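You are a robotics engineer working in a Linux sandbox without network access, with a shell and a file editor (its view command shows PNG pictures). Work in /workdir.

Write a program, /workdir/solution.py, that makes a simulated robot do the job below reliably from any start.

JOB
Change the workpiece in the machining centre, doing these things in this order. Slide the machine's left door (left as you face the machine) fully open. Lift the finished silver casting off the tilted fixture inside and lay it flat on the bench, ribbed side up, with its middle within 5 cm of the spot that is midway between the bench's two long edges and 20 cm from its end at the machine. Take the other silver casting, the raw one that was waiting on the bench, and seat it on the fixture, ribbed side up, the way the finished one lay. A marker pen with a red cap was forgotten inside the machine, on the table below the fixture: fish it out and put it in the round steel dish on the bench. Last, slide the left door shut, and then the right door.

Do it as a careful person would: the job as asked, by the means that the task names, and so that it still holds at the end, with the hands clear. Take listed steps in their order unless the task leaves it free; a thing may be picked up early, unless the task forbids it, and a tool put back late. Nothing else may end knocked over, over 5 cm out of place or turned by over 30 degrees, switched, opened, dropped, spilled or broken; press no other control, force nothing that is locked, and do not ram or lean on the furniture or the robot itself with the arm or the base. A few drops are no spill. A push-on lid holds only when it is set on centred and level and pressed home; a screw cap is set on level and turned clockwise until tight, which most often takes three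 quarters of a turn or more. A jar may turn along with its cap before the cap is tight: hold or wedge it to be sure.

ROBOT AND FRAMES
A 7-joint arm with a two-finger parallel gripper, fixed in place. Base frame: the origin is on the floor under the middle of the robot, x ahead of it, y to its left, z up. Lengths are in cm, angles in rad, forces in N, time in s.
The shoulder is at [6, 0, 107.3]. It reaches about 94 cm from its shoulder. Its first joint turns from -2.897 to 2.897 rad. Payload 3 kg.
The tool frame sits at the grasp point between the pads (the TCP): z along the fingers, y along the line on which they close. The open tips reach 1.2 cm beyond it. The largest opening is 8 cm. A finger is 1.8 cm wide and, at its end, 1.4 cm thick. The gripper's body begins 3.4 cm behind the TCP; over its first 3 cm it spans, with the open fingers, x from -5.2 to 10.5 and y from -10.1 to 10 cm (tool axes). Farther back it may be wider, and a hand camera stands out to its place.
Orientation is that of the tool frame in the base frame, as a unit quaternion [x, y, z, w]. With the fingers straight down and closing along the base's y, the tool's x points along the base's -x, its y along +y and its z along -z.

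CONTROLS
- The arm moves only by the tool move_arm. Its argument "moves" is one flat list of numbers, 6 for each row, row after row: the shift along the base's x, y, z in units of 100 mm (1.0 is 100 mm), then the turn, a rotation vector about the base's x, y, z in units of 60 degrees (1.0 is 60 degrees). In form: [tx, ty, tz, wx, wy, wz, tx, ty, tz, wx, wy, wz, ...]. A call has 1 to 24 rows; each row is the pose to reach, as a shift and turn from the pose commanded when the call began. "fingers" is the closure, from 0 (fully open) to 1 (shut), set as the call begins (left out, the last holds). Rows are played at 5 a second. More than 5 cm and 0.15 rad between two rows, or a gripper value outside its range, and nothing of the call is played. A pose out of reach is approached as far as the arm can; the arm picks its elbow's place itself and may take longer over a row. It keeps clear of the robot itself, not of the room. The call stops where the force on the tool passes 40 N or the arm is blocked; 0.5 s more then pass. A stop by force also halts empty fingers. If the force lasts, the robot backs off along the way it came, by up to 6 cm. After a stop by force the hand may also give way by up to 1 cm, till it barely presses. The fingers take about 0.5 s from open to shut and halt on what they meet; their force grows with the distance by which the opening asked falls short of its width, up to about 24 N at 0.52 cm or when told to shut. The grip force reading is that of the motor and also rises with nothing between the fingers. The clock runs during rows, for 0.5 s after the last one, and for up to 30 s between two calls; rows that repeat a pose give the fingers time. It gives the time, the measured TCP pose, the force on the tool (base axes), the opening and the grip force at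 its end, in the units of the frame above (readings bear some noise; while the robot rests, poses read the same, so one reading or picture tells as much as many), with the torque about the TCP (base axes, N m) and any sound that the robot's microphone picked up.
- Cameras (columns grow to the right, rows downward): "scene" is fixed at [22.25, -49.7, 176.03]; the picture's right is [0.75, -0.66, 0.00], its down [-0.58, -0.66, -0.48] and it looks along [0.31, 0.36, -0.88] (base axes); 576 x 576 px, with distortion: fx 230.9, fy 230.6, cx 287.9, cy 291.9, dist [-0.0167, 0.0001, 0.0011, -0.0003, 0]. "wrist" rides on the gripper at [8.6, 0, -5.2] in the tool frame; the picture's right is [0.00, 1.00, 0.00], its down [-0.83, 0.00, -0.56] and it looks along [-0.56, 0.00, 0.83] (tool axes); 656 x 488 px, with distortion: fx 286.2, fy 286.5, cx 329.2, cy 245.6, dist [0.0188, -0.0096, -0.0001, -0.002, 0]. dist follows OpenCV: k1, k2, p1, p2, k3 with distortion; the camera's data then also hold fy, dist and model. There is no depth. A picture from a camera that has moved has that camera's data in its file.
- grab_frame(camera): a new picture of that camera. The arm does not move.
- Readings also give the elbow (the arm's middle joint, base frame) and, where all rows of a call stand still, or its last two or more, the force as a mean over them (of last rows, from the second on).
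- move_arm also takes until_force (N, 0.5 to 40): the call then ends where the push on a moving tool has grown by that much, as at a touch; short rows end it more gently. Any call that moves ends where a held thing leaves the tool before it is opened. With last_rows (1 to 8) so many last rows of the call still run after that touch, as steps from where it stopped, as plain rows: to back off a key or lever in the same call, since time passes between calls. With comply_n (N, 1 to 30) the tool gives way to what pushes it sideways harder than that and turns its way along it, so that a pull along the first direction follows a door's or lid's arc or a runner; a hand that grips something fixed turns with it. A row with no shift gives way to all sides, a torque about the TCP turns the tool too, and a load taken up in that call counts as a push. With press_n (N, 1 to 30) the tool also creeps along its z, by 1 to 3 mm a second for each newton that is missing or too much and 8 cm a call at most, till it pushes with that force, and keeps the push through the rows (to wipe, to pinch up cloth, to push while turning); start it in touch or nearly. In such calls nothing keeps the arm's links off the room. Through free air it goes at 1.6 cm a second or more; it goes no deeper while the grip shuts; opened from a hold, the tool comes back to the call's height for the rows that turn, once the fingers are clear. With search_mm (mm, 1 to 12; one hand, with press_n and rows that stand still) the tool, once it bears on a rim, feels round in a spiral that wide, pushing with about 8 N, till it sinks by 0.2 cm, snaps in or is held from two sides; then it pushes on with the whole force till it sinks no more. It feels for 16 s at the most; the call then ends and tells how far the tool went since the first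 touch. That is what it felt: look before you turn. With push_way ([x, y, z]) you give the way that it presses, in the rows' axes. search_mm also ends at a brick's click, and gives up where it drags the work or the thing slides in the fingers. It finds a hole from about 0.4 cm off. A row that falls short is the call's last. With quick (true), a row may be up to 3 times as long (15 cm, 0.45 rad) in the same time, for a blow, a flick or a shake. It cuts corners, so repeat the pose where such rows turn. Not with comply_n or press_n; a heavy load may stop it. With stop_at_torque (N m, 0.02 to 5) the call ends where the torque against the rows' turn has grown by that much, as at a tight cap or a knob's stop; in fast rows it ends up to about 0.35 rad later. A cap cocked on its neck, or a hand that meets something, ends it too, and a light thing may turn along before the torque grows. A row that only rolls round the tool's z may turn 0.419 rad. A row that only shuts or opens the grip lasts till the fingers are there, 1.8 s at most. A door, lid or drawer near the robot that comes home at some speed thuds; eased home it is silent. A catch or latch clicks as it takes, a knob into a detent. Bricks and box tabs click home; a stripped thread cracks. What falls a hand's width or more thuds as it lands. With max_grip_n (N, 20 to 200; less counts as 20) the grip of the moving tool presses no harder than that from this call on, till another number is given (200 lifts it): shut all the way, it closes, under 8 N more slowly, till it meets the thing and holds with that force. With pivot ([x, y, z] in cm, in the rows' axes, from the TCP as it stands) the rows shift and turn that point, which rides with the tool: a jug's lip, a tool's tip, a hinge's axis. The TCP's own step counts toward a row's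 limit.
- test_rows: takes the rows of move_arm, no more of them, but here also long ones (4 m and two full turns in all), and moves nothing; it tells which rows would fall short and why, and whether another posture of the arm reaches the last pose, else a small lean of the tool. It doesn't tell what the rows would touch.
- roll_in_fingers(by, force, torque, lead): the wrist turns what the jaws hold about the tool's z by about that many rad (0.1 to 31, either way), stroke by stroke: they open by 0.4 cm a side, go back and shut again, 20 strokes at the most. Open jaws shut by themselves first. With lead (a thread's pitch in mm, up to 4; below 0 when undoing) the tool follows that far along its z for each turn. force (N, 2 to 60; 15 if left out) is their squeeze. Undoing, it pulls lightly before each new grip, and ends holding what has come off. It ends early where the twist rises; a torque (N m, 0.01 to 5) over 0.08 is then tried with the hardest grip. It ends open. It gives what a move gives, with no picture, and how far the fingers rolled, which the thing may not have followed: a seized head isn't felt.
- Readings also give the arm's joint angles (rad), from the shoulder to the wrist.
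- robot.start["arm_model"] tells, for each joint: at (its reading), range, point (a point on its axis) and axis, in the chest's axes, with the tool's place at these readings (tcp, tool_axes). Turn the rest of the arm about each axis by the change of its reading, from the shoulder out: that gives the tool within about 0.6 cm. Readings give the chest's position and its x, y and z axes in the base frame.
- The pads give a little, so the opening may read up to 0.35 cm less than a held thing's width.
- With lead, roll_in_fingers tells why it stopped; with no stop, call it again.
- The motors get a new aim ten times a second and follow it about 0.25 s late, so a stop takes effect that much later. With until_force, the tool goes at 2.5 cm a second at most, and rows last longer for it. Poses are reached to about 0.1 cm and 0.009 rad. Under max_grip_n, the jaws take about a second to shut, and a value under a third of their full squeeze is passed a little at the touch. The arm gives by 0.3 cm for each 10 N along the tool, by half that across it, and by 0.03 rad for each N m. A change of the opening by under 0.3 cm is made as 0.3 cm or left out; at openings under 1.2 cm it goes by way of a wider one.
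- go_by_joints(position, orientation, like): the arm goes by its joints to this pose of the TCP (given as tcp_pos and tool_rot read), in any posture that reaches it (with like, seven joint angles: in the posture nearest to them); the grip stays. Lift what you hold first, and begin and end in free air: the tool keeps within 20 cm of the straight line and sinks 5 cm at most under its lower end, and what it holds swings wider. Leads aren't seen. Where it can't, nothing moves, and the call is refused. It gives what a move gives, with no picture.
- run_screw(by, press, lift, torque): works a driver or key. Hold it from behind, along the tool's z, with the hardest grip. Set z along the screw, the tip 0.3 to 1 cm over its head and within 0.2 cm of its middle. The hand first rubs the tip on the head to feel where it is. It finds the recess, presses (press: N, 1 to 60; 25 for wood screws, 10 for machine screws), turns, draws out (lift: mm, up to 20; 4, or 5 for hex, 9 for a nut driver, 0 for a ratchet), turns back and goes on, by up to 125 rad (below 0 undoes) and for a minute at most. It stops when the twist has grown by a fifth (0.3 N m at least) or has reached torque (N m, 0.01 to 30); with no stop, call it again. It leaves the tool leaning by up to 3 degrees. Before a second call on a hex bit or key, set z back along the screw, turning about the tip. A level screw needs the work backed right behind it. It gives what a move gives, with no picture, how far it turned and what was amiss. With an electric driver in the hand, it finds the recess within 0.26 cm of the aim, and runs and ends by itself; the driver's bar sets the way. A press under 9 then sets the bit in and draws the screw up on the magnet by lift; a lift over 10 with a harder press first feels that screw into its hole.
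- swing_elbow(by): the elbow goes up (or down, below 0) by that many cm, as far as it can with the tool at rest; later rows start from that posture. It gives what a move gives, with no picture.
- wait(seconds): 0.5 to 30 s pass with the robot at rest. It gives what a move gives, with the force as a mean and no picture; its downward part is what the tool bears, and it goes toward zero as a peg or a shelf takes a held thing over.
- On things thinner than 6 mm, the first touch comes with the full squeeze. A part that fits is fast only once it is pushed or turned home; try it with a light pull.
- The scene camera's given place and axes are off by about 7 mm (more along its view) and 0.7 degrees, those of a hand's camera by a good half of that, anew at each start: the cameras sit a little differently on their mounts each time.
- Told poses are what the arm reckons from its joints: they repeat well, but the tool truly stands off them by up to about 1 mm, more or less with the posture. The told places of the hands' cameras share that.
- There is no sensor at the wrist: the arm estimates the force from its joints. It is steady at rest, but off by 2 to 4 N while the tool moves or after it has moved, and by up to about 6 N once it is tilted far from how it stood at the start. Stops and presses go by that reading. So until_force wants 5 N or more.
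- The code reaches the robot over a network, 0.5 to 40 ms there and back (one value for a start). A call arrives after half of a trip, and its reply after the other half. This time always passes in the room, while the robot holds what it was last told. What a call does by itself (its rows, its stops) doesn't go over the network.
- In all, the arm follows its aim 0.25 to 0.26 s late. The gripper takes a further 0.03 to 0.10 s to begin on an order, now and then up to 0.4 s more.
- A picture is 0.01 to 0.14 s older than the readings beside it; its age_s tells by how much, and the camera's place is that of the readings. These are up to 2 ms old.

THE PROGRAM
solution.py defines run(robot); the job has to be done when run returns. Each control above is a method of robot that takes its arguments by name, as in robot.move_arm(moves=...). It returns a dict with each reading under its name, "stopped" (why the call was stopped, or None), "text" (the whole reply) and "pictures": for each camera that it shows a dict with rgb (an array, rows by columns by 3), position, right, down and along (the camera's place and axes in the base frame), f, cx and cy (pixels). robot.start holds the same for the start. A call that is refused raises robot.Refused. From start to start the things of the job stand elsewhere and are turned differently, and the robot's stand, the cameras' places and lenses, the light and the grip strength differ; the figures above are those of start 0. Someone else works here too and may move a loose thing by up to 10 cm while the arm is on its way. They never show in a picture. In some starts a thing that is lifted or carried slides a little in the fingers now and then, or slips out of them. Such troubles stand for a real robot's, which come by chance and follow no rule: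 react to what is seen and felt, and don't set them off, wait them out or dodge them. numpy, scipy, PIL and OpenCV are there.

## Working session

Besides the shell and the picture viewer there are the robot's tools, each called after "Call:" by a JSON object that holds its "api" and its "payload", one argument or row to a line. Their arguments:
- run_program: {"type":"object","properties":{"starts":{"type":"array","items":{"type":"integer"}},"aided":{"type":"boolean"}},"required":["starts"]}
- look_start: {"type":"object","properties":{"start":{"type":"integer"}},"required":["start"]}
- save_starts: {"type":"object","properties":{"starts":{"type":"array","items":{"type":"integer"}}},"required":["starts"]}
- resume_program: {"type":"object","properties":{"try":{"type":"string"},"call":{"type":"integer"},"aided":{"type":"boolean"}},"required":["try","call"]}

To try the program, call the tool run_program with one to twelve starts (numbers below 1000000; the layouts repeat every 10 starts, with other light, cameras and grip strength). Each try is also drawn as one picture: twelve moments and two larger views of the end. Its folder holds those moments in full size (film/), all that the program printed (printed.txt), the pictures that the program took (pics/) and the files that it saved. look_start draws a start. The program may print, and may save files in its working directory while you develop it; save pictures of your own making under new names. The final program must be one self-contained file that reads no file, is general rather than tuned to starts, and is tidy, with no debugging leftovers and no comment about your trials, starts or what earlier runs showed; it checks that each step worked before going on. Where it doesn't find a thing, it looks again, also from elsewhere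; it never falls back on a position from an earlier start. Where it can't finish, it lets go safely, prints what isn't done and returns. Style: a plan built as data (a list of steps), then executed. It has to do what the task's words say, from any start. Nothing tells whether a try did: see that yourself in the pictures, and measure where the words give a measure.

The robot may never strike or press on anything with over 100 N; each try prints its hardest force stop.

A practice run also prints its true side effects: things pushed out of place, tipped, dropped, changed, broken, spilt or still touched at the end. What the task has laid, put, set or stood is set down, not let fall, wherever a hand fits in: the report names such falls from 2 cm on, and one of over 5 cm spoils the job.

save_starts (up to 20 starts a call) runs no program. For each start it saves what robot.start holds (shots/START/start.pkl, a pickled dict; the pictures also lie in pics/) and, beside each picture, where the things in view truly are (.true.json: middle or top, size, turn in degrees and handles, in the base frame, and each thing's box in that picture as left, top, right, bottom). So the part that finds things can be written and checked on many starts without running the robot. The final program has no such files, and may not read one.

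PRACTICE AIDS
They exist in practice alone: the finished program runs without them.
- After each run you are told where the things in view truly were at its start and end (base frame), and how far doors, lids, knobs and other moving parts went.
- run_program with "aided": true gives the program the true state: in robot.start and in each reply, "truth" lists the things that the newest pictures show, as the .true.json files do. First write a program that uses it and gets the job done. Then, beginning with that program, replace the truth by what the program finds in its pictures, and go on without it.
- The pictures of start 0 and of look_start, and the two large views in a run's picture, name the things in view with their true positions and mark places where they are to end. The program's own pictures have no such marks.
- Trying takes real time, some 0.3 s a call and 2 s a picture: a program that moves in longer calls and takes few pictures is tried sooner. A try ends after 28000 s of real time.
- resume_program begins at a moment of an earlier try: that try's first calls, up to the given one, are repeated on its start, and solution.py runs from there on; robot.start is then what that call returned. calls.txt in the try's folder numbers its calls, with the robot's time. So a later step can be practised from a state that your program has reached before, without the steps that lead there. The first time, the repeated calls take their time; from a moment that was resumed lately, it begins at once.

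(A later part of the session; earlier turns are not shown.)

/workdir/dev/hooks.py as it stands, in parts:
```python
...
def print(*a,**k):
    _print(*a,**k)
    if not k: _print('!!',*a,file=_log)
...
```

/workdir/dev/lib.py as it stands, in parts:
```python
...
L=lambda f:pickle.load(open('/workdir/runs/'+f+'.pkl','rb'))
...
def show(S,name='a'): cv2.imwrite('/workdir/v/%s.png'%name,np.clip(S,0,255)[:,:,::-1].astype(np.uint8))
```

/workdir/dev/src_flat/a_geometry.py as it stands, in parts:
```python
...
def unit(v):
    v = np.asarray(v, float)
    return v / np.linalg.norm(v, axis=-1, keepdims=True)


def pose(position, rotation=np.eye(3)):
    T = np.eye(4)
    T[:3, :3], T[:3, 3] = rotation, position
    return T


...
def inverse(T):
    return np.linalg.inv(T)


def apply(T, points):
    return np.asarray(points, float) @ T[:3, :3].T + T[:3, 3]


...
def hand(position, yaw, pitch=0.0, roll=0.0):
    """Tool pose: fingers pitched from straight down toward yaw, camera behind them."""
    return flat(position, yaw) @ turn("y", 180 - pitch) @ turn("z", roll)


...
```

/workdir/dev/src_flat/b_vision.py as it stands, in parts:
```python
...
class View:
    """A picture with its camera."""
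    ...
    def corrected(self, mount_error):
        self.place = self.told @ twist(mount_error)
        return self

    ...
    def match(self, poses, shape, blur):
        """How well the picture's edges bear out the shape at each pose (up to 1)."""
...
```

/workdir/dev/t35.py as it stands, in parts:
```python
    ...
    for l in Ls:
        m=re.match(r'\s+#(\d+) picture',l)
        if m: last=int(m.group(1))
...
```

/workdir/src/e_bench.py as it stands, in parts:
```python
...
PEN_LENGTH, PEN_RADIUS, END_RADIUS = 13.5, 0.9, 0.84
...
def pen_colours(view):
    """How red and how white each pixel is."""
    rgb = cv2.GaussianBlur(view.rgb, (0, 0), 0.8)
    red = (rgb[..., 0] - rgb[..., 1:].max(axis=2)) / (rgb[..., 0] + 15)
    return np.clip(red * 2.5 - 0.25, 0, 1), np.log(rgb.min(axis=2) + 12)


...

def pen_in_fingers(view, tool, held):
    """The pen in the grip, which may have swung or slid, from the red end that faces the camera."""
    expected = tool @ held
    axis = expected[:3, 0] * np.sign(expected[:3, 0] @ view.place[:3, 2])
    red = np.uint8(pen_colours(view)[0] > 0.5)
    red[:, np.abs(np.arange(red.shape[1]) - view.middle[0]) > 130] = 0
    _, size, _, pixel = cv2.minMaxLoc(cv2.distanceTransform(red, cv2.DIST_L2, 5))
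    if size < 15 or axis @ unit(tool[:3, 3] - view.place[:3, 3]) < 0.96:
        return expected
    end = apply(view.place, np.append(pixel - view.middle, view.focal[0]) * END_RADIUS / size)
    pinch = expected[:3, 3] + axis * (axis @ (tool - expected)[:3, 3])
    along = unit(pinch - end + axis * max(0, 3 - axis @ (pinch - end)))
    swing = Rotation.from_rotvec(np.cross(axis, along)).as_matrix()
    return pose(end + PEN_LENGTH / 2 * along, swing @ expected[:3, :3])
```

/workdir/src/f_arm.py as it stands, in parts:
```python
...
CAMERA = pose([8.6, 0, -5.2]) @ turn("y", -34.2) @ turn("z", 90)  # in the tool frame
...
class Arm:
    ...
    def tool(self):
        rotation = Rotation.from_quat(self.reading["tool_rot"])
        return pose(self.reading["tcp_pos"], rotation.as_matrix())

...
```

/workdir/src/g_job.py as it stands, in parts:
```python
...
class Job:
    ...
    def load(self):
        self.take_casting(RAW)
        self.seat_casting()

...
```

```bash
cd /workdir; sed -n '/== put the pen/,$p' runs/058_start204/log.txt | grep -vE ' wait ' | sed -E 's/ q \[[^]]*\] el \[[^]]*\]//; s/ move_//; s/ +/ /g' | cut -c1-130 | head -75; cat dev/lib.py
```

```text
== put the pen in the dish | call 126
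 #127 t=291.6 [29.65, 6.79, 130.0] F [-0.1, 0.9, -1.5] w 2.56 0.0 
 #128 t=294.7 [52.66, -16.11, 118.71] F [0.2, 0.3, 0.4] w 2.56 0.0 
 #130 picture
 > find_pen T[ 69.75 -16.79 92.9 ] yaw 178.0 tilt 0.0 | 1.59
 #131 t=297.4 [52.63, -16.11, 118.74] F [-0.2, 0.7, 0.4] w 7.96 0.0 
 #132 t=300.8 [63.28, -12.44, 105.66] F [-0.5, 0.1, -0.6] w 7.96 0.0 
 #134 picture
 > find_pen T[ 69.76 -16.89 92.9 ] yaw 178.0 tilt 0.0 | 1.47
 lower [31.54 10.13 93.65] yaw 25 pitch 35 run -6 room 2.1
 #135 t=305.0 [63.35, -12.57, 96.23] F [0.0, -0.2, -1.0] w 7.96 0.1 
 #136 t=307.3 [67.51, -16.83, 96.18] F [0.4, 0.7, -0.8] w 7.96 0.1 
 #137 t=309.2 [67.58, -16.8, 93.7] F [1.1, -1.3, -0.2] w 7.96 0.0 
 #138 t=310.5 [67.58, -16.78, 93.69] F [0.8, -1.1, -0.5] w 4.08 0.0 
 #139 t=311.6 [67.58, -16.79, 93.69] F [0.8, -1.1, -0.6] w 3.68 0.1 
 #140 t=312.8 [67.58, -16.79, 93.69] F [0.8, -1.1, -0.5] w 3.28 0.1 
 #141 t=313.9 [67.58, -16.79, 93.69] F [0.8, -1.2, -0.5] w 2.88 0.1 
 #142 t=315.0 [67.58, -16.79, 93.69] F [0.8, -1.1, -0.5] w 2.48 0.0 
 #143 t=316.3 [67.58, -16.78, 93.7] F [0.3, -0.9, -0.8] w 1.88 37.5 
 #144 t=318.0 [67.54, -16.85, 96.17] F [-0.3, -0.6, 0.0] w 1.88 38.0 
 #145 t=320.1 [63.34, -12.58, 96.28] F [-0.2, -0.6, -1.0] w 1.88 37.6 
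 #146 t=322.9 [63.26, -12.42, 105.6] F [0.3, -0.5, -1.3] w 1.88 38.0 
 #147 t=325.4 [52.61, -16.14, 118.75] F [0.3, -0.5, 0.3] w 1.88 37.9 
 #148 t=329.1 [29.66, 6.78, 129.97] F [1.2, 0.1, -0.4] w 1.88 38.3 
 #149 t=331.6 [45.27, 22.42, 135.05] F [-0.3, 0.2, -0.6] w 1.88 38.2 
 #150 go_by t=333.1 [45.3, 22.4, 135.06] F [1.0, 0.9, -0.3] w 1.88 38.2 
 #151 t=336.2 [40.48, 34.74, 104.36] F [0.5, -0.5, -0.7] w 1.88 37.9 
 #153 picture
 > find_dish T[47.24 41.66 72. ] yaw -45.0 tilt 0.0 | 0.76
 #155 picture
 > pen_in_fingers T[46.36 42.16 99.48] yaw 66.0 tilt 6.1
 #156 t=343.1 [42.85, 50.1, 90.32] F [0.5, 0.2, -0.4] w 1.88 38.2 
 #158 picture
 > pen_in_fingers T[47.34 41.66 85.63] yaw -44.5 tilt 0.2
 > dish_near T[47.38 41.8 72. ] yaw -45.0 tilt 0.0 | 0.57
 #159 t=346.3 [42.97, 50.28, 83.26] F [1.6, 0.6, -1.0] w 1.88 37.7 
 #160 t=347.9 [42.94, 50.32, 81.35] F [-0.4, 1.4, 0.0] w 1.88 38.0 
 #161 t=349.0 [42.94, 50.33, 81.35] F [-0.4, 1.4, 0.1] w 3.08 0.0 
 #162 t=351.5 [42.84, 50.07, 90.33] F [0.4, 0.5, -0.3] w 3.08 0.0 
 #163 t=356.0 [40.44, 34.78, 104.37] F [0.1, 0.7, -0.7] w 3.08 0.0 
 #165 picture
 > find_dish T[47.24 41.66 72. ] yaw -45.0 tilt 0.0 | 0.72
 > find_pen T[43.82 51.67 76.2 ] yaw 162.0 tilt 0.0 | 0.90
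!! Trouble with 'put the pen in the dish': the check after it did not hold
 #167 t=360.1 [40.44, 34.77, 104.48] F [1.9, -0.1, -0.3] w 3.08 0.0 
 #169 picture
 > find_dish T[47.24 41.66 72. ] yaw -45.0 tilt 0.0 | 0.72
 > find_pen T[43.84 51.6 76.2 ] yaw 163.0 tilt 0.0 | 0.88
 #170 t=364.7 [45.26, 22.37, 134.98] F [-1.0, 0.0, -0.1] w 3.08 0.0 
 #171 go_by t=366.1 [45.27, 22.36, 135.03] F [0.3, 0.6, -1.8] w 3.08 0.1 
 #172 t=368.7 [29.63, 6.83, 129.89] F [0.1, -0.2, -2.5] w 3.08 0.1 
 #173 t=371.8 [52.63, -16.17, 118.73] F [-1.1, -0.7, -0.5] w 3.08 0.0 
 #175 picture
 > find_pen None | 0.00
 #176 t=375.0 [53.6, -14.39, 108.84] F [1.5, -0.2, 0.7] w 3.08 0.1 
 #178 picture
 > find_pen None | 0.00
 #179 t=378.4 [60.54, -3.82, 118.98] F [0.9, 0.0, 0.2] w 3.08 0.0 
 #181 picture
 > find_pen None | 0.00
 #182 t=382.0 [42.73, -18.8, 120.56] F [-0.1, 1.9, -0.9] w 3.08 0.1 
 #184 picture
 > find_pen None | 0.00
!! Trouble with 'put the pen in the dish': the pen was not found
 #186 t=387.6 [36.21, -6.06, 125.26] F [-0.4, -0.5, -2.2] w 3.08 0.0 
 #187 t=391.1 [29.61, 6.94, 129.89] F [-0.3, -0.2, 0.5] w 3.08 0.0 
 #188 t=393.6 [45.24, 22.34, 135.02] F [-0.9, -0.9, -1.7] w 3.08 0.0 
 #189 t=396.8 [40.46, 34.74, 104.42] F [0.4, 1.1, -0.9] w 3.08 0.2 
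 #191 picture
 > find_dish T[47.24 41.66 72. ] yaw -45.0 tilt 0.0 | 0.72
 > find_pen T[43.76 51.71 76.2 ] yaw 163.0 tilt 0.0 | 0.89
 #192 t=401.4 [45.17, 22.34, 134.99] F [0.3, 0.8, -0.9] w 3.08 0.0 
 #193 t=403.9 [29.69, 6.96, 129.94] F [0.6, 0.1, -0.8] w 3.08 0.1 
 #194 t=407.0 [52.59, -16.24, 118.71] F [-1.3, 0.4, -0.1] w 3.08 0.0 
 #196 picture
import pickle,sys,glob,json,time
for f in sorted(glob.glob('/workdir/src/[a-z]_*.py')): exec(compile(open(f).read(),f,'exec'))
np.set_printoptions(precision=2,suppress=True,linewidth=170)
L=lambda f:pickle.load(open('/workdir/runs/'+f+'.pkl','rb'))
def six(D): return np.r_[D[:3,3],np.degrees(rotation_between(np.eye(4),D))]
CAL=pickle.load(open('/workdir/dev/cal.pkl','rb'))
def MF(r):
    c=L(r+'/w005')['truth']['timing cover casting']['centre']
    return flat([c[0],c[1],0],-45)@shift(-49.2,-8.05)
def V(r,i):
    p=L(r+'/w%03d'%i); return View(p,p['width']).corrected(CAL[r][1] if r in CAL else p['mount'])
def ortho(v,T,half,ppc):
    g=(np.arange(int(2*half*ppc))+0.5)/ppc-half
    X,Y=np.meshgrid(g,-g); P=apply(T,np.dstack([X,Y,0*X]))
    return v.sample(v.rgb,v.project(P))
def show(S,name='a'): cv2.imwrite('/workdir/v/%s.png'%name,np.clip(S,0,255)[:,:,::-1].astype(np.uint8))
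```

```bash
cd /workdir/dev; cat > t45.py <<'E'
exec(open('lib.py').read())
a=[L('058_start204/w%03d'%i)['rgb'] for i in (153,158,165)]+[L('058_start200/w%03d'%i)['rgb'] for i in (132,150,162)]
show(np.vstack([np.hstack(a[:3]),np.hstack(a[3:])]))
E
python3 t45.py
```

```text
(no output)
```

View /workdir/v/a.png

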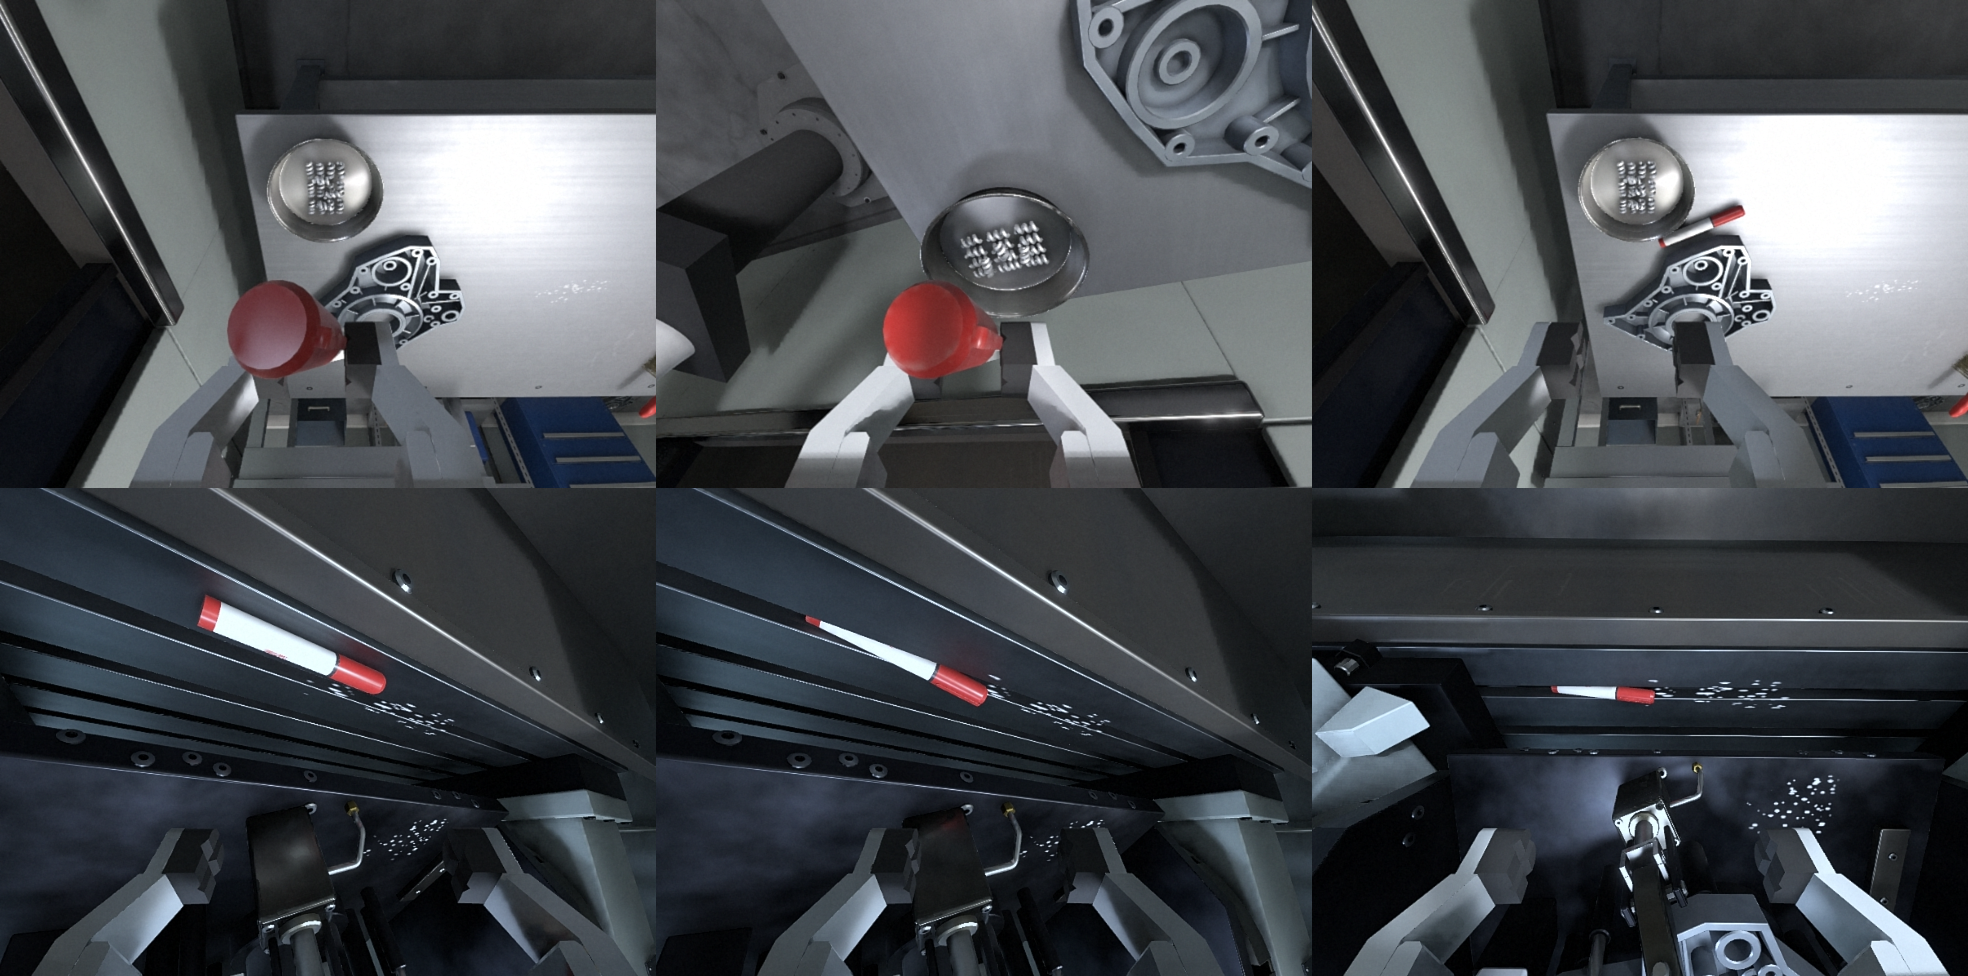

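```bash
cd /workdir; cat src/d_machine.py; cat src/b_vision.py
```

```text
# --------------------------------------------------------------- the machine
# Its frame lies on the floor, midway between the handles of the shut doors,
# with x into the machine and y to the left.

SEAT_TILT = 35.0
SEAT = shift(49.2, 8.05, 125.5) @ turn("z", -90) @ turn("x", SEAT_TILT)
MOUNT_SPREAD = np.array([0.5, 0.5, 0.5, 0.007, 0.007, 0.007])
LEFT, RIGHT = 1, -1
SHUT, OPEN = 0.0, 44.8
HANDLE_RADIUS = 1.1
DOOR_EDGES = [(4.4, -5.8), (4.7, -3.8), (5.6, 9.1)]  # about the handle, y away from the other door
TABLE_TOP = 92.0
PLATE = shift(36.9, 6.0, 100.5) @ turn("y", -SEAT_TILT)
OBSTACLES = [  # boxes: frame, lowest corner, highest corner
    (PLATE, (0, -29, -3), (60, 29, 0)),  # the fixture's plate
    (PLATE, (1.5, -9.5, 0), (12, 1.5, 21)),  # its front clamp
    (np.eye(4), (24.8, -50, 80), (90, 50, TABLE_TOP - 0.6)),  # the table, by its front ledge
    (np.eye(4), (5, -50, 70), (24.8, 50, 86)),  # the way cover
    (np.eye(4), (12.5, -60, 80), (90, -22.8, 134)),  # the rotary drive
    (np.eye(4), (29.4, -60, 80), (90, -21.6, 97.1)),  # its base
    (np.eye(4), (27.2, 36, 80), (90, 60, 134))]  # its tailstock


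def machine_under(casting):
    """The machine's frame, given the casting on its fixture."""
    return flat([*casting[:2, 3], 0], heading(casting[:3, 0]) + 90) @ shift(*-SEAT[:2, 3])


def survey(views, machine):
    """Fit the machine's frame and the hand camera's mount to views of the seated casting."""
    def unpack(x):
        for view in views:
            view.corrected(x[:6] * MOUNT_SPREAD)
        askew = twist(np.r_[0, 0, x[6] * 0.05, x[7:9] * 0.003, 0])
        return pose([x[9], x[10], 0]) @ machine @ turn("z", x[11]) @ SEAT @ askew

    def misfit(x):
        casting = unpack(x)
        errors = np.concatenate([view.misfit(casting, m) for view, m in zip(views, measured)])
        return np.r_[np.sign(errors) * np.sqrt(np.log1p((errors / 0.5) ** 2)) / 3, x[:9]]

    x, fits = np.zeros(12), [casting_near(view, machine @ SEAT, 2.5)[0] for view in views]
    for _ in range(3):
        measured = [view.measure(T, CASTING, 2.0) for view, T in zip(views, fits)]
        x = least_squares(misfit, x).x
        fits = [unpack(x)] * len(views)
    quality = min(view.share(fits[0], m, 0.7) for view, m in zip(views, measured))
    return machine_under(fits[0]), x[:6] * MOUNT_SPREAD, quality


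def handle_y(side, slid):
    return side * (6.0 + slid)


def find_door(view, machine, side):
    """How far a door is slid open, and how well the picture bears that out."""
    flank = HANDLE_RADIUS * toward(heading(machine[:3, :3].T @ view.place[:3, 2]) + 90)[:2]
    uprights = [flank, -flank, *[(x, side * y) for x, y in DOOR_EDGES]]
    shape = np.vstack([line((*xy, 121), (*xy, 137), 0.5) for xy in uprights])
    slides = span(SHUT - 1.5, OPEN + 1.5, 0.05)
    scores = view.match(combine(machine, shifts([0], handle_y(side, slides))), shape, 1.5)
    return slides[scores.argmax()], scores.max()


def room_in_machine(points):
    """The least distance from points, given in the machine's frame, to what stands inside it."""
    room = np.inf
    for frame, low, high in OBSTACLES:
        local = apply(inverse(frame), points)
        beyond = np.maximum(np.subtract(low, local), np.subtract(local, high))
        distance = np.linalg.norm(np.maximum(beyond, 0), axis=1) + np.minimum(beyond.max(axis=1), 0)
        room = min(room, distance.min())
    return room



# -------------------------------------------------------------------- vision
# A shape is an array of points on a thing's edges: x, y, z and the edge's direction.

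def circle(x, y, z, radius, spacing):
    a = np.linspace(0, 2 * math.pi, max(8, round(2 * math.pi * radius / spacing)), endpoint=False)
    cos, sin = np.cos(a), np.sin(a)
    return np.c_[x + radius * cos, y + radius * sin, z + 0 * a, -sin, cos, 0 * a]


def line(a, b, spacing):
    a, b = np.array(a, float), np.array(b, float)
    count = max(1, round(np.linalg.norm(b - a) / spacing))
    t = (np.arange(count)[:, None] + 0.5) / count
    return np.c_[a + t * (b - a), np.tile(unit(b - a), (count, 1))]


class View:
    """A picture with its camera."""

    def __init__(self, picture, jaws=None):
        self.rgb = np.asarray(picture["rgb"], np.float32)
        self.grey = np.log(self.rgb.mean(axis=2) + 12)
        axes = np.column_stack([picture[k] for k in ("right", "down", "along")])
        self.told = pose(picture["position"], Rotation.from_matrix(axes).as_matrix())
        self.place = self.told
        self.focal = np.array([picture["f"], picture.get("fy", picture["f"])])
        self.middle = np.array([picture["cx"], picture["cy"]])
        self.dist = np.array(picture.get("dist", [0] * 5), float)
        self.free = np.zeros(self.grey.shape, np.uint8)
        self.free[3:-3, 3:-3] = 1
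        if jaws is not None:
            self.hide_fingers(jaws)
        self.fields = {}

    def hide_fingers(self, jaws):
        for side in (-1, 1):
            outline = [(jaws * 14 - 22, 334), (jaws * 14 + 62, 334), (jaws * 25 + 135, 488),
                       (jaws * 22, 488), (jaws * 14 - 18, 420)]
            corners = [(self.middle[0] + side * x, y) for x, y in outline]
            cv2.fillPoly(self.free, [np.int32(corners)], 0)

    def corrected(self, mount_error):
        self.place = self.told @ twist(mount_error)
        return self

    def project(self, points):
        c = (points - self.place[:3, 3]) @ self.place[:3, :3]
        depth = np.maximum(c[..., 2], 1e-3)
        x, y = np.clip(c[..., 0] / depth, -2, 2), np.clip(c[..., 1] / depth, -2, 2)
        k1, k2, p1, p2, k3 = self.dist
        r = x * x + y * y
        g = 1 + r * (k1 + r * (k2 + r * k3))
        return self.middle + self.focal * np.stack(
            [x * g + 2 * p1 * x * y + p2 * (r + 2 * x * x),
             y * g + p1 * (r + 2 * y * y) + 2 * p2 * x * y], axis=-1)

    def cast(self, pixel, height):
        """The point at a height that a pixel shows, leaving distortion aside."""
        ray = self.place[:3, :3] @ np.append((pixel - self.middle) / self.focal, 1)
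        return self.place[:3, 3] + ray * (height - self.place[2, 3]) / min(ray[2], -1e-3)

    def scale(self, point):
        """Pixels per cm at a point."""
        return self.focal[0] / np.linalg.norm(point - self.place[:3, 3])

    @staticmethod
    def sample(image, pixels):
        at = pixels.reshape(-1, 2).astype(np.float32)
        rows = np.pad(at, ((0, -len(at) % 1024), (0, 0))).reshape(-1, 1024, 2)
        values = cv2.remap(image, rows, None, cv2.INTER_LINEAR).reshape(rows.size // 2, -1)
        return values[:len(at)].reshape(pixels.shape[:-1] + image.shape[2:])

    def sees(self, pixels):
        return self.sample(self.free, pixels) > 0

    def thinned(self, T, shape):
        """Those of a shape's points that spread evenly over the picture."""
        pixels = self.project(apply(T, shape[:, :3]))
        seen = self.sees(pixels) | (not self.sees(pixels).any())
        return shape[seen][np.unique(pixels[seen] // 12, axis=0, return_index=True)[1]]

    def edges_at(self, poses, shape):
        """Where a shape's edge points fall in the picture, and their normals there."""
        R, t = poses[..., :3, :3], poses[..., None, :3, 3]
        points = shape[:, :3] @ np.swapaxes(R, -1, -2) + t
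        tangents = shape[:, 3:] @ np.swapaxes(R, -1, -2)
        pixels = self.project(points)
        along = self.project(points + 0.02 * tangents) - pixels + 1e-9
        return pixels, unit(along[..., ::-1] * [1, -1])

    def edge_field(self, blur):
        """Strength and doubled direction of the edges, so that their sign does not count."""
        if blur not in self.fields:
            smooth = cv2.GaussianBlur(self.grey, (0, 0), max(0.7, blur / 2))
            gx, gy = (cv2.Sobel(smooth, -1, dx, 1 - dx, scale=1 / 8) for dx in (1, 0))
            norm = gx * gx + gy * gy + (0.03 / max(1, blur / 2)) ** 2
            field = np.dstack([gx * gx - gy * gy, 2 * gx * gy]) / norm[..., None]
            self.fields[blur] = cv2.GaussianBlur(field * self.free[..., None], (0, 0), blur)
        return self.fields[blur]

    def match(self, poses, shape, blur):
        """How well the picture's edges bear out the shape at each pose (up to 1)."""
        scores = []
        for some in np.array_split(poses, 1 + len(poses) * len(shape) // 200000):
            pixels, n = self.edges_at(some, shape)
            field = self.sample(self.edge_field(blur), pixels)
            agree = (field[..., 0] * (n[..., 0] ** 2 - n[..., 1] ** 2)
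                     + field[..., 1] * 2 * n[..., 0] * n[..., 1])
            scores.append(agree.mean(axis=1))
        return np.concatenate(scores)

    def measure(self, T, shape, reach):
        """The nearest clear edge, within reach pixels, for each of the shape's points."""
        pixels, n = self.edges_at(T, shape)
        seen = self.sees(pixels)
        steps = span(-reach - 1, reach + 1, 0.5)
        across = pixels[:, None] + steps[:, None] * n[:, None]
        along = (n[:, ::-1] * [1, -1])[:, None]
        profile = sum(self.sample(self.grey, across + k * along) for k in (-1, 0, 1)) / 3
        slope = np.abs(profile[:, 2:] - profile[:, :-2])
        peak = (slope[:, 1:-1] >= slope[:, :-2]) & (slope[:, 1:-1] > slope[:, 2:])
        merit = np.sqrt(slope[:, 1:-1]) * peak * np.exp(-(steps[2:-2] / reach) ** 2)
        best, i = merit.argmax(axis=1) + 1, np.arange(len(pixels))
        left, top, right = slope[i, best - 1], slope[i, best], slope[i, best + 1]
        offset = steps[best + 1] + 0.25 * (right - left) / np.maximum(2 * top - left - right, 1e-6)
        found = seen & (merit.max(axis=1) > 0) & (top > 0.035)
        return shape[found, :3], (pixels + offset[:, None] * n)[found], n[found], seen.sum()

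    def misfit(self, T, measured):
        points, pixels, normals, _ = measured
        return ((self.project(apply(T, points)) - pixels) * normals).sum(axis=1)

    def share(self, T, measured, tolerance):
        """The share of the points in view that lie on an edge."""
        return (np.abs(self.misfit(T, measured)) < tolerance).sum() / max(measured[3], 1)


def peaks(scores, count):
    """Indices of the best local maxima of a grid of scores."""
    tops = np.flatnonzero(scores == maximum_filter(scores, 5))
    return tops[np.argsort(-scores.ravel()[tops])[:count]]


def away_from(poses, others):
    """Which of the poses lie well away from all the others."""
    return np.all([np.linalg.norm(poses[:, :3, 3] - T[:3, 3], axis=1) > 12 for T in others], axis=0)


def fit_pose(view, shape, T, reaches):
    """Draw a pose onto the picture's edges. Returns it and the share of points that fit."""
    for reach in reaches:
        measured = view.measure(T, shape, reach)
        if len(measured[0]) < 40:
            return T, 0.0
        step = least_squares(lambda s: view.misfit(T @ twist(s), measured), np.zeros(6),
                             loss="cauchy", f_scale=reach / 4, x_scale=[1, 1, 1, 0.1, 0.1, 0.1])
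        T = T @ twist(step.x)
    return T, view.share(T, measured, reach / 3)
```

```bash
cd /workdir; for f in runs/0[2-5]*/log.txt; do python3 - $f <<'E'
import sys,re,math
f=sys.argv[1]; L=open(f).read()
if '== put the pen' not in L: sys.exit()
L=L[L.index('== put the pen'):]
P=[(float(a),float(b),float(y)) for a,b,y in re.findall(r'find_pen T\[ *(\S+) +(\S+) +92.9 *\] yaw (\S+)',L)]
far=int(re.search(r'start(\d+)',f)[1])%10 in (2,3,4,5,6)
def m(p): 
    x,y=p[0],p[1]-(7.07 if far else 0); return '(%.1f %.1f %.0f)'%((x-y)/2**.5-33.25,(x+y)/2**.5-20.8,(p[2]+45+90)%180-90)
print(f.split('/')[1],' '.join(m(p) for p in P[:7]), 'w',re.findall(r'w (1\.[3-9]\d*|2\.[0-3]\d*) [1-9]\d',L)[:1])
E
done
```

```text
020_start10 (30.3 -2.9 -89) (30.1 -2.5 -88) (32.0 -2.3 60) (31.9 -2.4 59) (32.8 -3.2 48) (32.8 -3.2 48) w ['1.58']
020_start12 (33.0 0.9 -42) (33.4 0.5 -43) (34.3 1.6 -28) (34.2 1.7 -28) w ['1.6']
020_start15 (31.0 3.7 -71) (31.1 3.2 -72) (34.4 4.5 -33) (34.2 4.6 -32) w ['1.58']
020_start6 (32.4 9.6 43) (32.8 9.8 45) (34.2 8.0 8) (34.6 8.1 8) w ['1.59']
020_start8 (33.7 10.6 -8) (34.4 10.5 -7) (36.8 2.3 5) (36.9 2.2 5) (36.8 2.3 5) (36.8 2.3 5) w []
029_start0 (30.2 -2.9 -90) (30.2 -2.6 -88) (32.2 -2.6 51) (32.0 -2.7 50) (32.1 -2.8 49) (32.1 -2.8 49) w ['1.61']
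029_start15 (31.0 3.7 -71) (31.0 3.2 -72) (36.3 -4.0 -72) (35.9 -3.3 -73) (37.7 0.3 -33) (37.6 0.4 -32) (39.9 -1.3 -37) w []
029_start16 (32.6 9.7 42) (32.8 9.9 46) w ['1.61']
029_start17 (32.9 2.0 -43) (33.2 1.5 -44) w ['1.6']
029_start8 (33.8 10.6 -9) (34.4 10.6 -9) w ['1.58']
030_start13 (30.2 -0.2 -42) (30.8 -0.7 -44) w ['1.6']
030_start19 (29.8 -11.7 -83) (29.8 -11.8 -85) (32.4 -11.7 -37) (32.4 -11.6 -37) w ['1.61']
033_start15 (35.9 -3.1 -71) (34.0 -5.0 -55) (33.6 -4.8 -54) (34.7 -4.3 -37) (34.5 -4.4 -37) w ['1.55']
039_start20 (30.1 -2.8 -90) (30.1 -2.4 -88) (31.9 -2.5 49) (31.9 -2.5 48) w ['1.61']
039_start21 (32.2 -7.3 44) (32.5 -6.8 43) (38.0 -8.9 48) (38.1 -8.9 48) (38.1 -8.9 48) (38.0 -8.8 47) w []
039_start22 (32.9 0.9 -43) (33.3 0.5 -43) w ['1.59']
039_start23 (30.2 -0.2 -43) (29.6 0.5 -41) (37.5 -2.7 -47) (34.3 -2.0 -39) (34.4 -2.1 -40) w ['1.72']
039_start24 (33.6 12.2 43) (33.9 12.3 44) w ['1.62']
039_start25 (31.0 3.6 -71) (31.2 3.2 -72) (32.5 3.6 -45) (32.4 3.7 -45) w ['1.6']
039_start26 (32.5 9.6 42) (32.8 9.9 46) w ['1.58']
039_start27 (33.0 1.9 -42) (33.1 1.4 -43) w ['1.57']
039_start28 (33.8 10.4 -8) (34.5 10.3 -7) w ['1.6']
039_start29 (29.9 -11.8 -84) (29.8 -11.9 -85) (32.5 -11.0 -24) (32.4 -10.8 -28) w ['1.55']
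040_start21 (38.1 -8.8 48) (37.7 -7.7 49) (36.4 -8.9 -1) (36.2 -9.0 2) (35.4 -8.8 2) (36.3 -8.8 3) w ['1.61']
046_start21 (38.0 -8.9 47) (34.8 -8.8 0) (34.6 -8.8 0) w ['1.61']
055_start100 (30.3 -2.8 -90) (30.5 -2.7 89) (27.0 -10.2 55) (27.0 -10.3 58) (25.7 -12.1 -12) (25.9 -12.1 -14) w ['1.54']
055_start101 (32.0 -7.3 43) (32.1 -7.2 42) (37.3 -4.0 43) (37.2 -4.1 43) (37.9 -4.9 29) (38.0 -4.8 29) w ['1.58']
055_start107 (32.7 2.1 -43) (32.9 2.1 -42) w ['1.56']
055_start109 (29.5 -11.5 -81) (29.9 -11.6 -84) (31.1 -11.1 -53) (31.1 -11.1 -53) w ['1.56']
058_start200 (30.2 -2.8 -90) (30.5 -2.8 88) (33.1 -5.5 77) (32.9 -5.4 76) (33.6 -4.6 87) (33.1 -4.4 -90) (33.5 -5.0 89) w []
058_start201 (32.2 -7.3 43) (32.1 -7.3 43) w ['1.6']
058_start202 (32.6 1.2 -41) (32.8 1.2 -42) w ['1.6']
058_start203 (29.7 0.1 -42) (29.6 0.2 -43) w ['1.88']
058_start204 (32.9 11.6 43) (33.0 11.6 43) w ['1.88']
058_start205 (31.0 3.7 -70) (31.1 3.8 -71) (32.0 4.3 -50) (31.8 4.3 -50) w ['1.61']
058_start206 (31.8 9.3 42) (32.3 9.3 44) w ['1.59']
058_start207 (32.6 2.0 -42) (32.9 2.0 -42) w ['1.6']
058_start208 (33.5 10.5 -8) (33.4 10.5 -8) w ['1.91']
058_start209 (29.6 -11.5 -81) (30.0 -11.6 -84) (31.3 -11.3 -59) (31.2 -11.1 -59) (32.3 -10.3 -41) (32.3 -10.4 -41) w ['1.56']
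```

```bash
cd /workdir/dev; cat > t46.py <<'E'
exec(open('lib.py').read())
import re
items=[]
for f in sorted(glob.glob('/workdir/runs/0[2-9]*/log.txt')):
    r=f.split('/')[-2]; last=None
    for l in open(f):
        m=re.match(r'\s+#(\d+) picture',l)
        if m: last=int(m[1])
        if '> pen_in_fingers' in l: items.append((r,last,l.strip()))
print(len(items))
pickle.dump(items,open('penitems.pkl','wb'))
tiles=[]
for r,i,l in items:
    p=L(r+'/w%03d'%i); im=np.ascontiguousarray(p['rgb'][200:440,210:450]).copy()
    v=View(p); red=np.uint8(pen_colours(v)[0]>0.5)[200:440,210:450]
    cs,_=cv2.findContours(red,cv2.RETR_LIST,cv2.CHAIN_APPROX_NONE); cv2.drawContours(im,cs,-1,(0,255,0),1)
    cv2.putText(im,r[:3]+'_'+r[9:]+' %d w%.2f'%(i,p['width']),(2,14),0,0.5,(255,255,0),1); tiles.append(cv2.resize(im,(180,180),interpolation=cv2.INTER_AREA))
while len(tiles)%10: tiles.append(tiles[0]*0)
show(np.vstack([np.hstack(tiles[i:i+10]) for i in range(0,len(tiles),10)]))
E
python3 t46.py
```

```text
80
```

View /workdir/v/a.png

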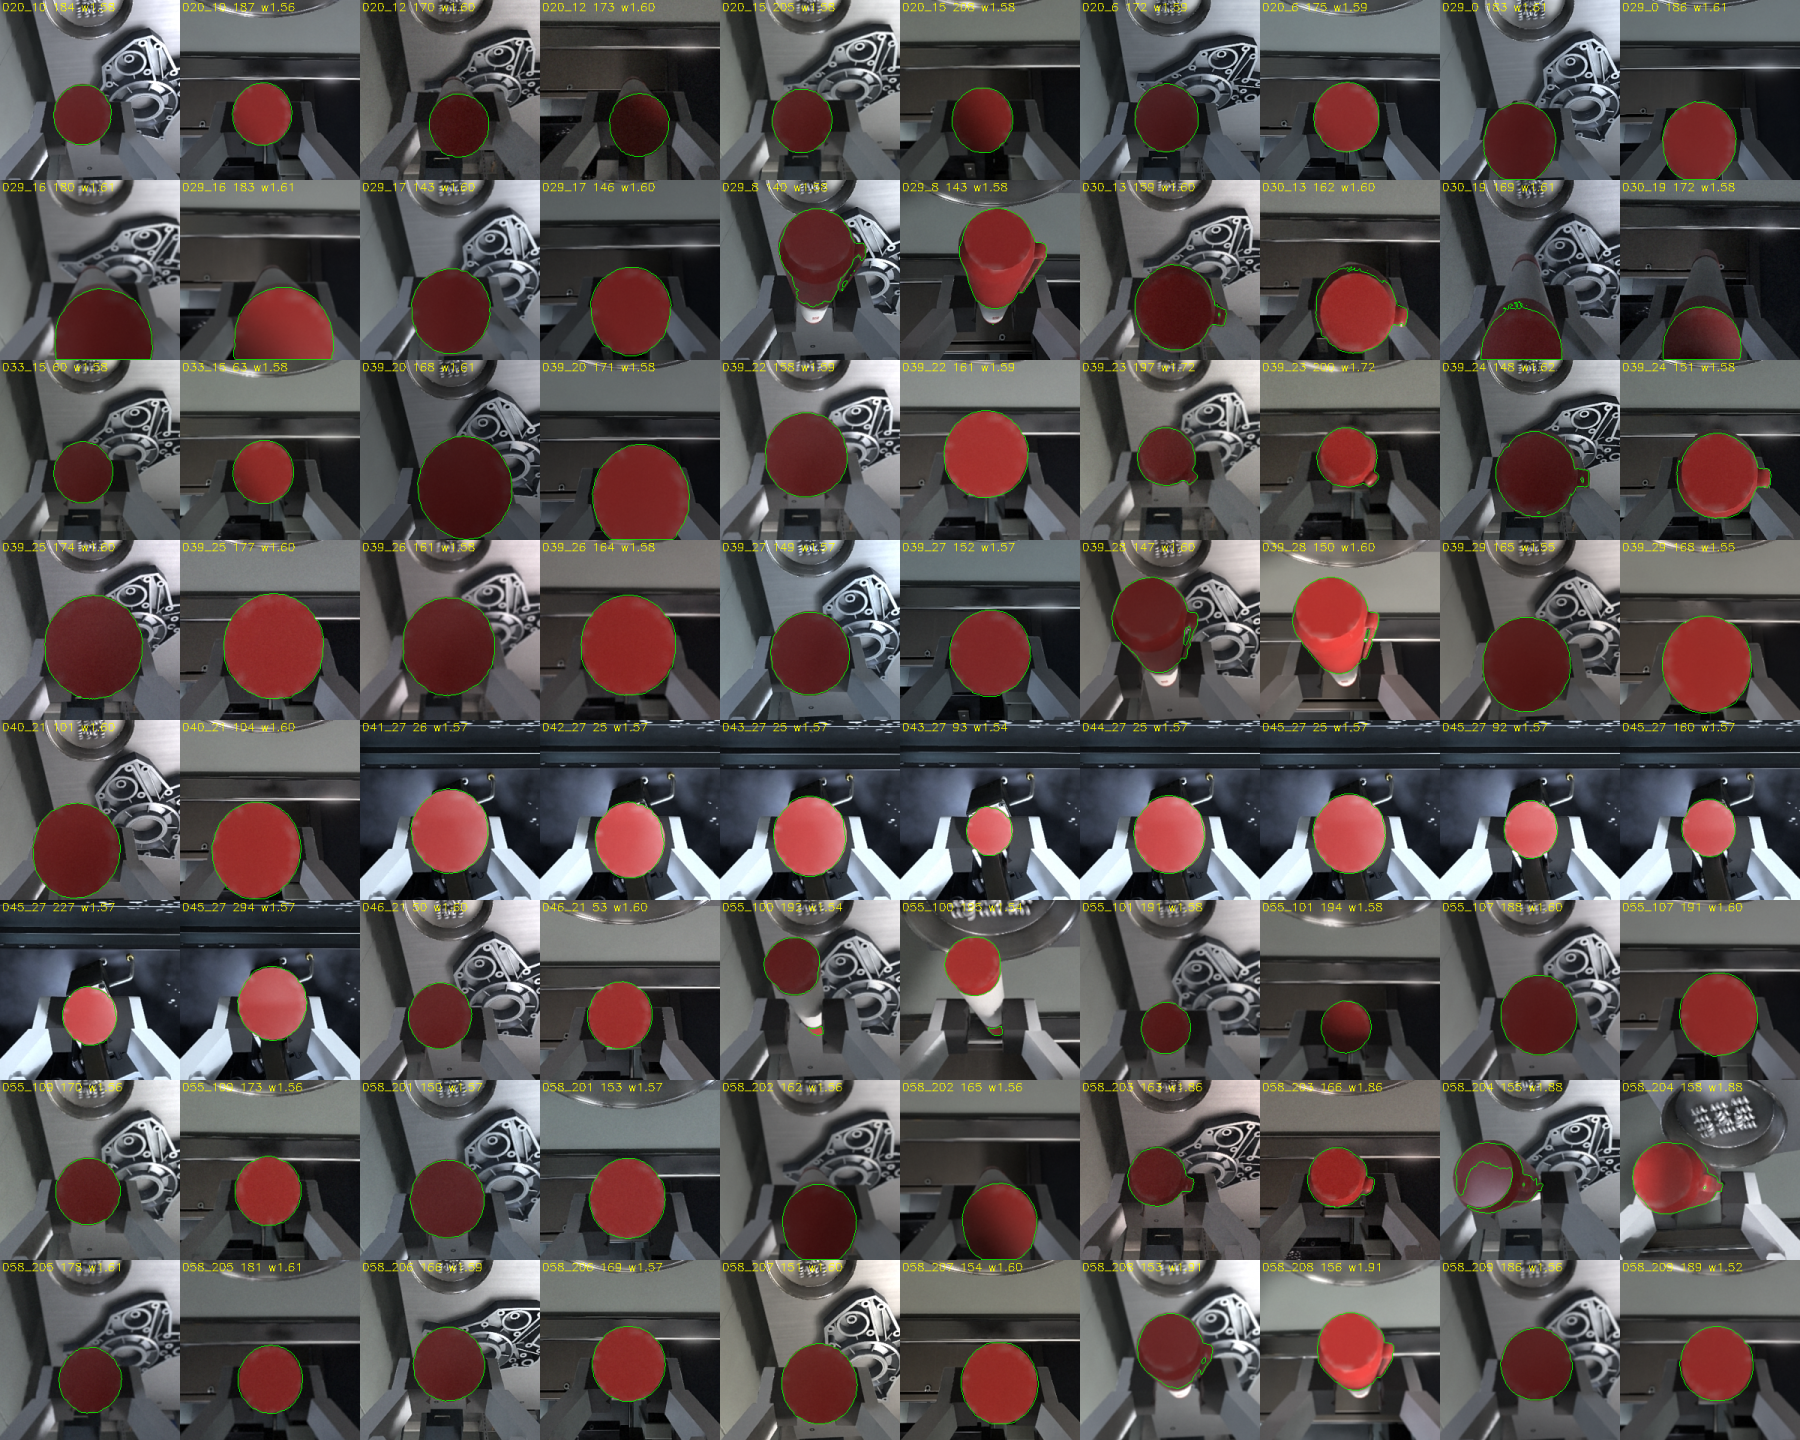

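```bash
cd /workdir; python3 - <<'E'
p='src/e_bench.py'; s=open(p).read()
old=s[s.index("def pen_in_fingers"):]
new='''def red_end(view):
    """The middle of the pen's end that faces the camera from between the fingers, or None."""
    red = np.uint8(pen_colours(view)[0] > 0.5)
    red[:, np.abs(np.arange(red.shape[1]) - view.middle[0]) > 130] = 0
    for outline in cv2.findContours(red, cv2.RETR_EXTERNAL, cv2.CHAIN_APPROX_SIMPLE)[0]:
        cv2.fillConvexPoly(red, cv2.convexHull(outline), 1)  # a sheen may whiten a part of it
    _, size, _, pixel = cv2.minMaxLoc(cv2.distanceTransform(red, cv2.DIST_L2, 5))
    if size < view.focal[0] * END_RADIUS / np.linalg.norm(CAMERA[:3, 3]):
        return None
    return apply(view.place, np.append(pixel - view.middle, view.focal[0]) * END_RADIUS / size)


def pen_in_fingers(view, tool, held):
    """The pen in the grip, where it may have swung or slid."""
    expected, end = tool @ held, red_end(view)
    axis = expected[:3, 0] * np.sign(expected[:3, 0] @ view.place[:3, 2])
    if end is None or axis @ unit(tool[:3, 3] - view.place[:3, 3]) < 0.9:
        return expected
    pinch = expected[:3, 3] + axis * (axis @ (tool - expected)[:3, 3])
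    along = unit(pinch - end + axis * max(0, 3 - axis @ (pinch - end)))
    swing = Rotation.from_rotvec(np.cross(axis, along)).as_matrix()
    return pose(end + PEN_LENGTH / 2 * along, swing @ expected[:3, :3])
'''
s=s.replace(old,new); open(p,'w').write(s)
E
cd dev; cat > t47.py <<'E'
exec(open('lib.py').read())
items=pickle.load(open('penitems.pkl','rb'))
for r,i,l in items:
    p=L(r+'/w%03d'%i); v=View(p,p['width']).corrected(p['mount']); T=p['T']
    e=red_end(v)
    held=inverse(hand([-2.2,0,0.75],0,35))
    P=pen_in_fingers(v,T,held)
    q=inverse(hand([0,0,0],0,35)); Q=hand([0,0,0],0,35)@inverse(T)@P
    tr=p['truth'].get('marker pen',{}).get('centre')
    print(r,i,'end',None if e is None else apply(hand([0,0,0],0,35)@inverse(T),e),'mid',Q[:3,3],'new',P[:3,3],'old',l[18:40],'true',tr)
E
python3 t47.py | cut -c1-170 | awk 'NR%2==1 || /204/'
```

```text
020_start10 184 end [-4.12  0.08 -0.63] mid [ 2.63 -0.05 -0.83] new [ 44.45  32.04 101.19] old [ 44.53  32.13 101.18] true [44.7, 32.1, 101.1]
020_start12 170 end [-3.85  0.03 -0.05] mid [ 2.79 -0.02 -1.26] new [ 41.79  35.83 101.89] old [ 41.81  35.84 101.81] true [41.9, 35.9, 101.8]
020_start15 205 end [-3.73 -0.06 -0.45] mid [ 3.    0.05 -0.99] new [ 41.91  36.24 102.04] old [ 41.97  36.3  101.99] true [42.0, 36.5, 102.2]
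020_start6 172 end [-4.39  0.03 -0.66] mid [ 2.36 -0.02 -0.8 ] new [ 41.65  35.82 102.48] old [ 41.71  35.87 102.47] true [41.8, 35.8, 102.5]
029_start0 183 end [-5.36  0.09 -0.31] mid [ 1.36 -0.02 -0.86] new [ 43.56  31.33 101.91] old [ 43.55  31.31 101.85] true [43.6, 31.3, 101.8]
029_start16 180 end [-5.44  0.17 -0.03] mid [ 1.25 -0.04 -0.91] new [ 40.92  35.14 103.02] old [ 40.9   35.13 102.94] true [40.8, 34.9, 102.9]
029_start17 143 end [-5.56 -0.02 -0.25] mid [ 1.17  0.   -0.86] new [ 43.34  31.44 102.17] old [ 43.43  31.51 102.19] true [43.7, 31.4, 102.3]
029_start8 140 end [-5.25  0.09 -1.36] mid [ 1.45 -0.02 -0.58] new [ 43.79  31.52 102.12] old [ 43.95  31.66 102.06] true [43.6, 31.6, 102.3]
030_start13 159 end [-5.42  0.11 -0.31] mid [ 1.31 -0.03 -0.86] new [ 41.06  35.1  103.01] old [ 41.09  35.12 102.88] true [40.7, 35.0, 102.8]
030_start19 169 end [-5.34  0.01  0.3 ] mid [ 1.29 -0.   -1.  ] new [ 43.47  31.23 101.81] old [ 43.49  31.25 101.75] true [43.3, 31.0, 101.5]
033_start15 60 end [-3.64  0.04 -0.71] mid [ 3.11 -0.03 -0.78] new [ 42.03  36.38 102.18] old [ 42.06  36.45 102.12] true [42.2, 36.4, 102.2]
039_start20 168 end [-5.72  0.15 -0.8 ] mid [ 1.02 -0.03 -0.74] new [ 43.46  31.25 102.27] old [ 43.45  31.24 102.17] true [43.5, 31.1, 102.1]
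039_start22 158 end [-5.54  0.09 -0.62] mid [ 1.21 -0.02 -0.78] new [ 41.04  35.17 103.21] old [ 41.09  35.21 103.19] true [41.2, 35.2, 103.2]
039_start23 197 end [-3.8   0.01 -0.7 ] mid [ 2.95 -0.01 -0.79] new [ 41.98  36.25 102.31] old [ 41.96  36.23 102.21] true [41.7, 36.2, 102.5]
039_start24 148 end [-5.46  0.15 -0.56] mid [ 1.29 -0.04 -0.8 ] new [ 41.04  35.26 103.09] old [ 41.15  35.36 103.02] true [40.9, 35.3, 103.3]
039_start25 174 end [-5.08  0.03 -0.85] mid [ 1.67 -0.01 -0.72] new [ 41.27  35.47 102.92] old [ 41.27  35.47 102.81] true [41.3, 35.4, 103.0]
039_start26 161 end [-5.46  0.15 -0.66] mid [ 1.28 -0.03 -0.77] new [ 40.98  35.19 103.1 ] old [ 41.01  35.22 103.08] true [41.0, 35.1, 103.2]
039_start27 149 end [-5.23  0.01 -0.54] mid [ 1.51 -0.   -0.81] new [ 43.68  31.46 101.84] old [ 43.63  31.42 101.74] true [43.8, 31.4, 101.7]
039_start28 147 end [-5.31  0.12 -1.32] mid [ 1.39 -0.03 -0.6 ] new [ 43.7   31.51 102.14] old [ 43.72  31.57 102.07] true [43.5, 31.5, 102.3]
039_start29 165 end [-5.46 -0.01 -0.83] mid [ 1.29  0.   -0.73] new [ 43.59  31.41 102.17] old [ 43.6   31.42 102.14] true [43.4, 31.6, 102.2]
040_start21 101 end [-6.1   0.01 -0.65] mid [ 0.65 -0.   -0.76] new [ 43.17  31.09 102.5 ] old [ 43.22  31.13 102.49] true [43.2, 31.0, 102.3]
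041_start27 26 end [-5.15 -0.02 -0.59] mid [ 1.6   0.01 -0.8 ] new [ 53.5  -24.11 117.34] old [ 53.46 -24.07 117.16] true [53.4, -24.2, 117.1]
043_start27 25 end [-4.81  0.02 -0.5 ] mid [ 1.93 -0.01 -0.85] new [ 53.68 -24.25 117.14] old [ 53.71 -24.27 117.06] true [53.7, -24.4, 117.0]
044_start27 25 end [-4.66 -0.01 -0.52] mid [ 2.09  0.   -0.85] new [ 53.83 -24.34 117.06] old [ 53.82 -24.33 116.93] true [53.8, -24.5, 116.9]
045_start27 92 end [-2.98  0.01 -0.68] mid [ 3.77 -0.01 -0.83] new [ 54.92 -25.49 116.4 ] old [ 54.99 -25.61 116.39] true [55.0, -25.8, 116.4]
045_start27 227 end [-2.98  0.01 -0.5 ] mid [ 3.74 -0.01 -1.06] new [ 54.83 -25.42 116.18] old [ 54.89 -25.49 116.18] true [54.8, -25.6, 115.9]
046_start21 50 end [-4.43  0.01 -0.89] mid [ 2.32 -0.01 -0.68] new [ 44.14  31.93 101.6 ] old [ 44.16  31.96 101.58] true [44.3, 31.9, 101.6]
055_start100 192 end [-3.6  -0.22 -2.  ] mid [2.76 0.17 0.21] new [ 44.8   32.7  102.03] old [ 44.85  32.75 102.06] true None
055_start101 191 end [-2.06  0.07 -0.66] mid [ 4.69 -0.09 -0.86] new [45.66 32.98 99.99] old [ 45.72  33.03 100.02] true None
055_start107 188 end [-4.96  0.14 -0.57] mid [ 1.79 -0.05 -0.81] new [ 43.79  31.66 101.78] old [ 43.78  31.65 101.73] true None
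055_start109 170 end [-4.61  0.17 -0.71] mid [ 2.13 -0.08 -0.77] new [ 44.06  31.73 101.59] old [ 44.09  31.75 101.55] true None
058_start201 150 end [-4.29 -0.01 -1.05] mid [ 2.45  0.01 -0.58] new [ 44.33  32.03 101.61] old [ 44.37  32.07 101.58] true None
058_start202 162 end [-4.49  0.1  -0.11] mid [ 2.19 -0.05 -1.06] new [ 41.42  35.72 102.36] old [ 41.47  35.77 102.4 ] true None
058_start203 163 end [-4.18 -0.03 -0.73] mid [ 2.57  0.02 -0.76] new [ 41.84  35.91 102.45] old [ 41.93  36.   102.4 ] true None
058_start204 155 end [-4.29 -0.36 -0.69] mid [ 2.43  0.2  -0.78] new [ 41.51  36.07 102.44] old [46.36 42.16 99.48] ya true None
058_start204 158 end [-4.38 -0.38 -0.68] mid [ 2.35  0.2  -0.79] new [43.54 48.6  88.47] old [47.34 41.66 85.63] ya true None
058_start205 178 end [-4.34 -0.05 -0.82] mid [ 2.41  0.03 -0.71] new [ 41.67  36.   102.59] old [ 41.72  36.06 102.49] true None
058_start206 166 end [-4.98 -0.02 -0.72] mid [ 1.77  0.01 -0.76] new [ 41.39  35.55 102.98] old [ 41.42  35.58 102.97] true None
058_start207 151 end [-4.63 -0.04 -0.76] mid [ 2.12  0.02 -0.74] new [ 44.03  31.75 101.57] old [ 44.02  31.75 101.53] true None
058_start208 153 end [-4.28 -0.24 -1.18] mid [ 2.42  0.14 -0.51] new [ 44.29  32.21 101.56] old [ 44.3   32.22 101.48] true None
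058_start209 186 end [-4.79 -0.02 -0.88] mid [ 1.96  0.01 -0.7 ] new [ 43.96  31.75 101.69] old [ 43.96  31.74 101.54] true None
```

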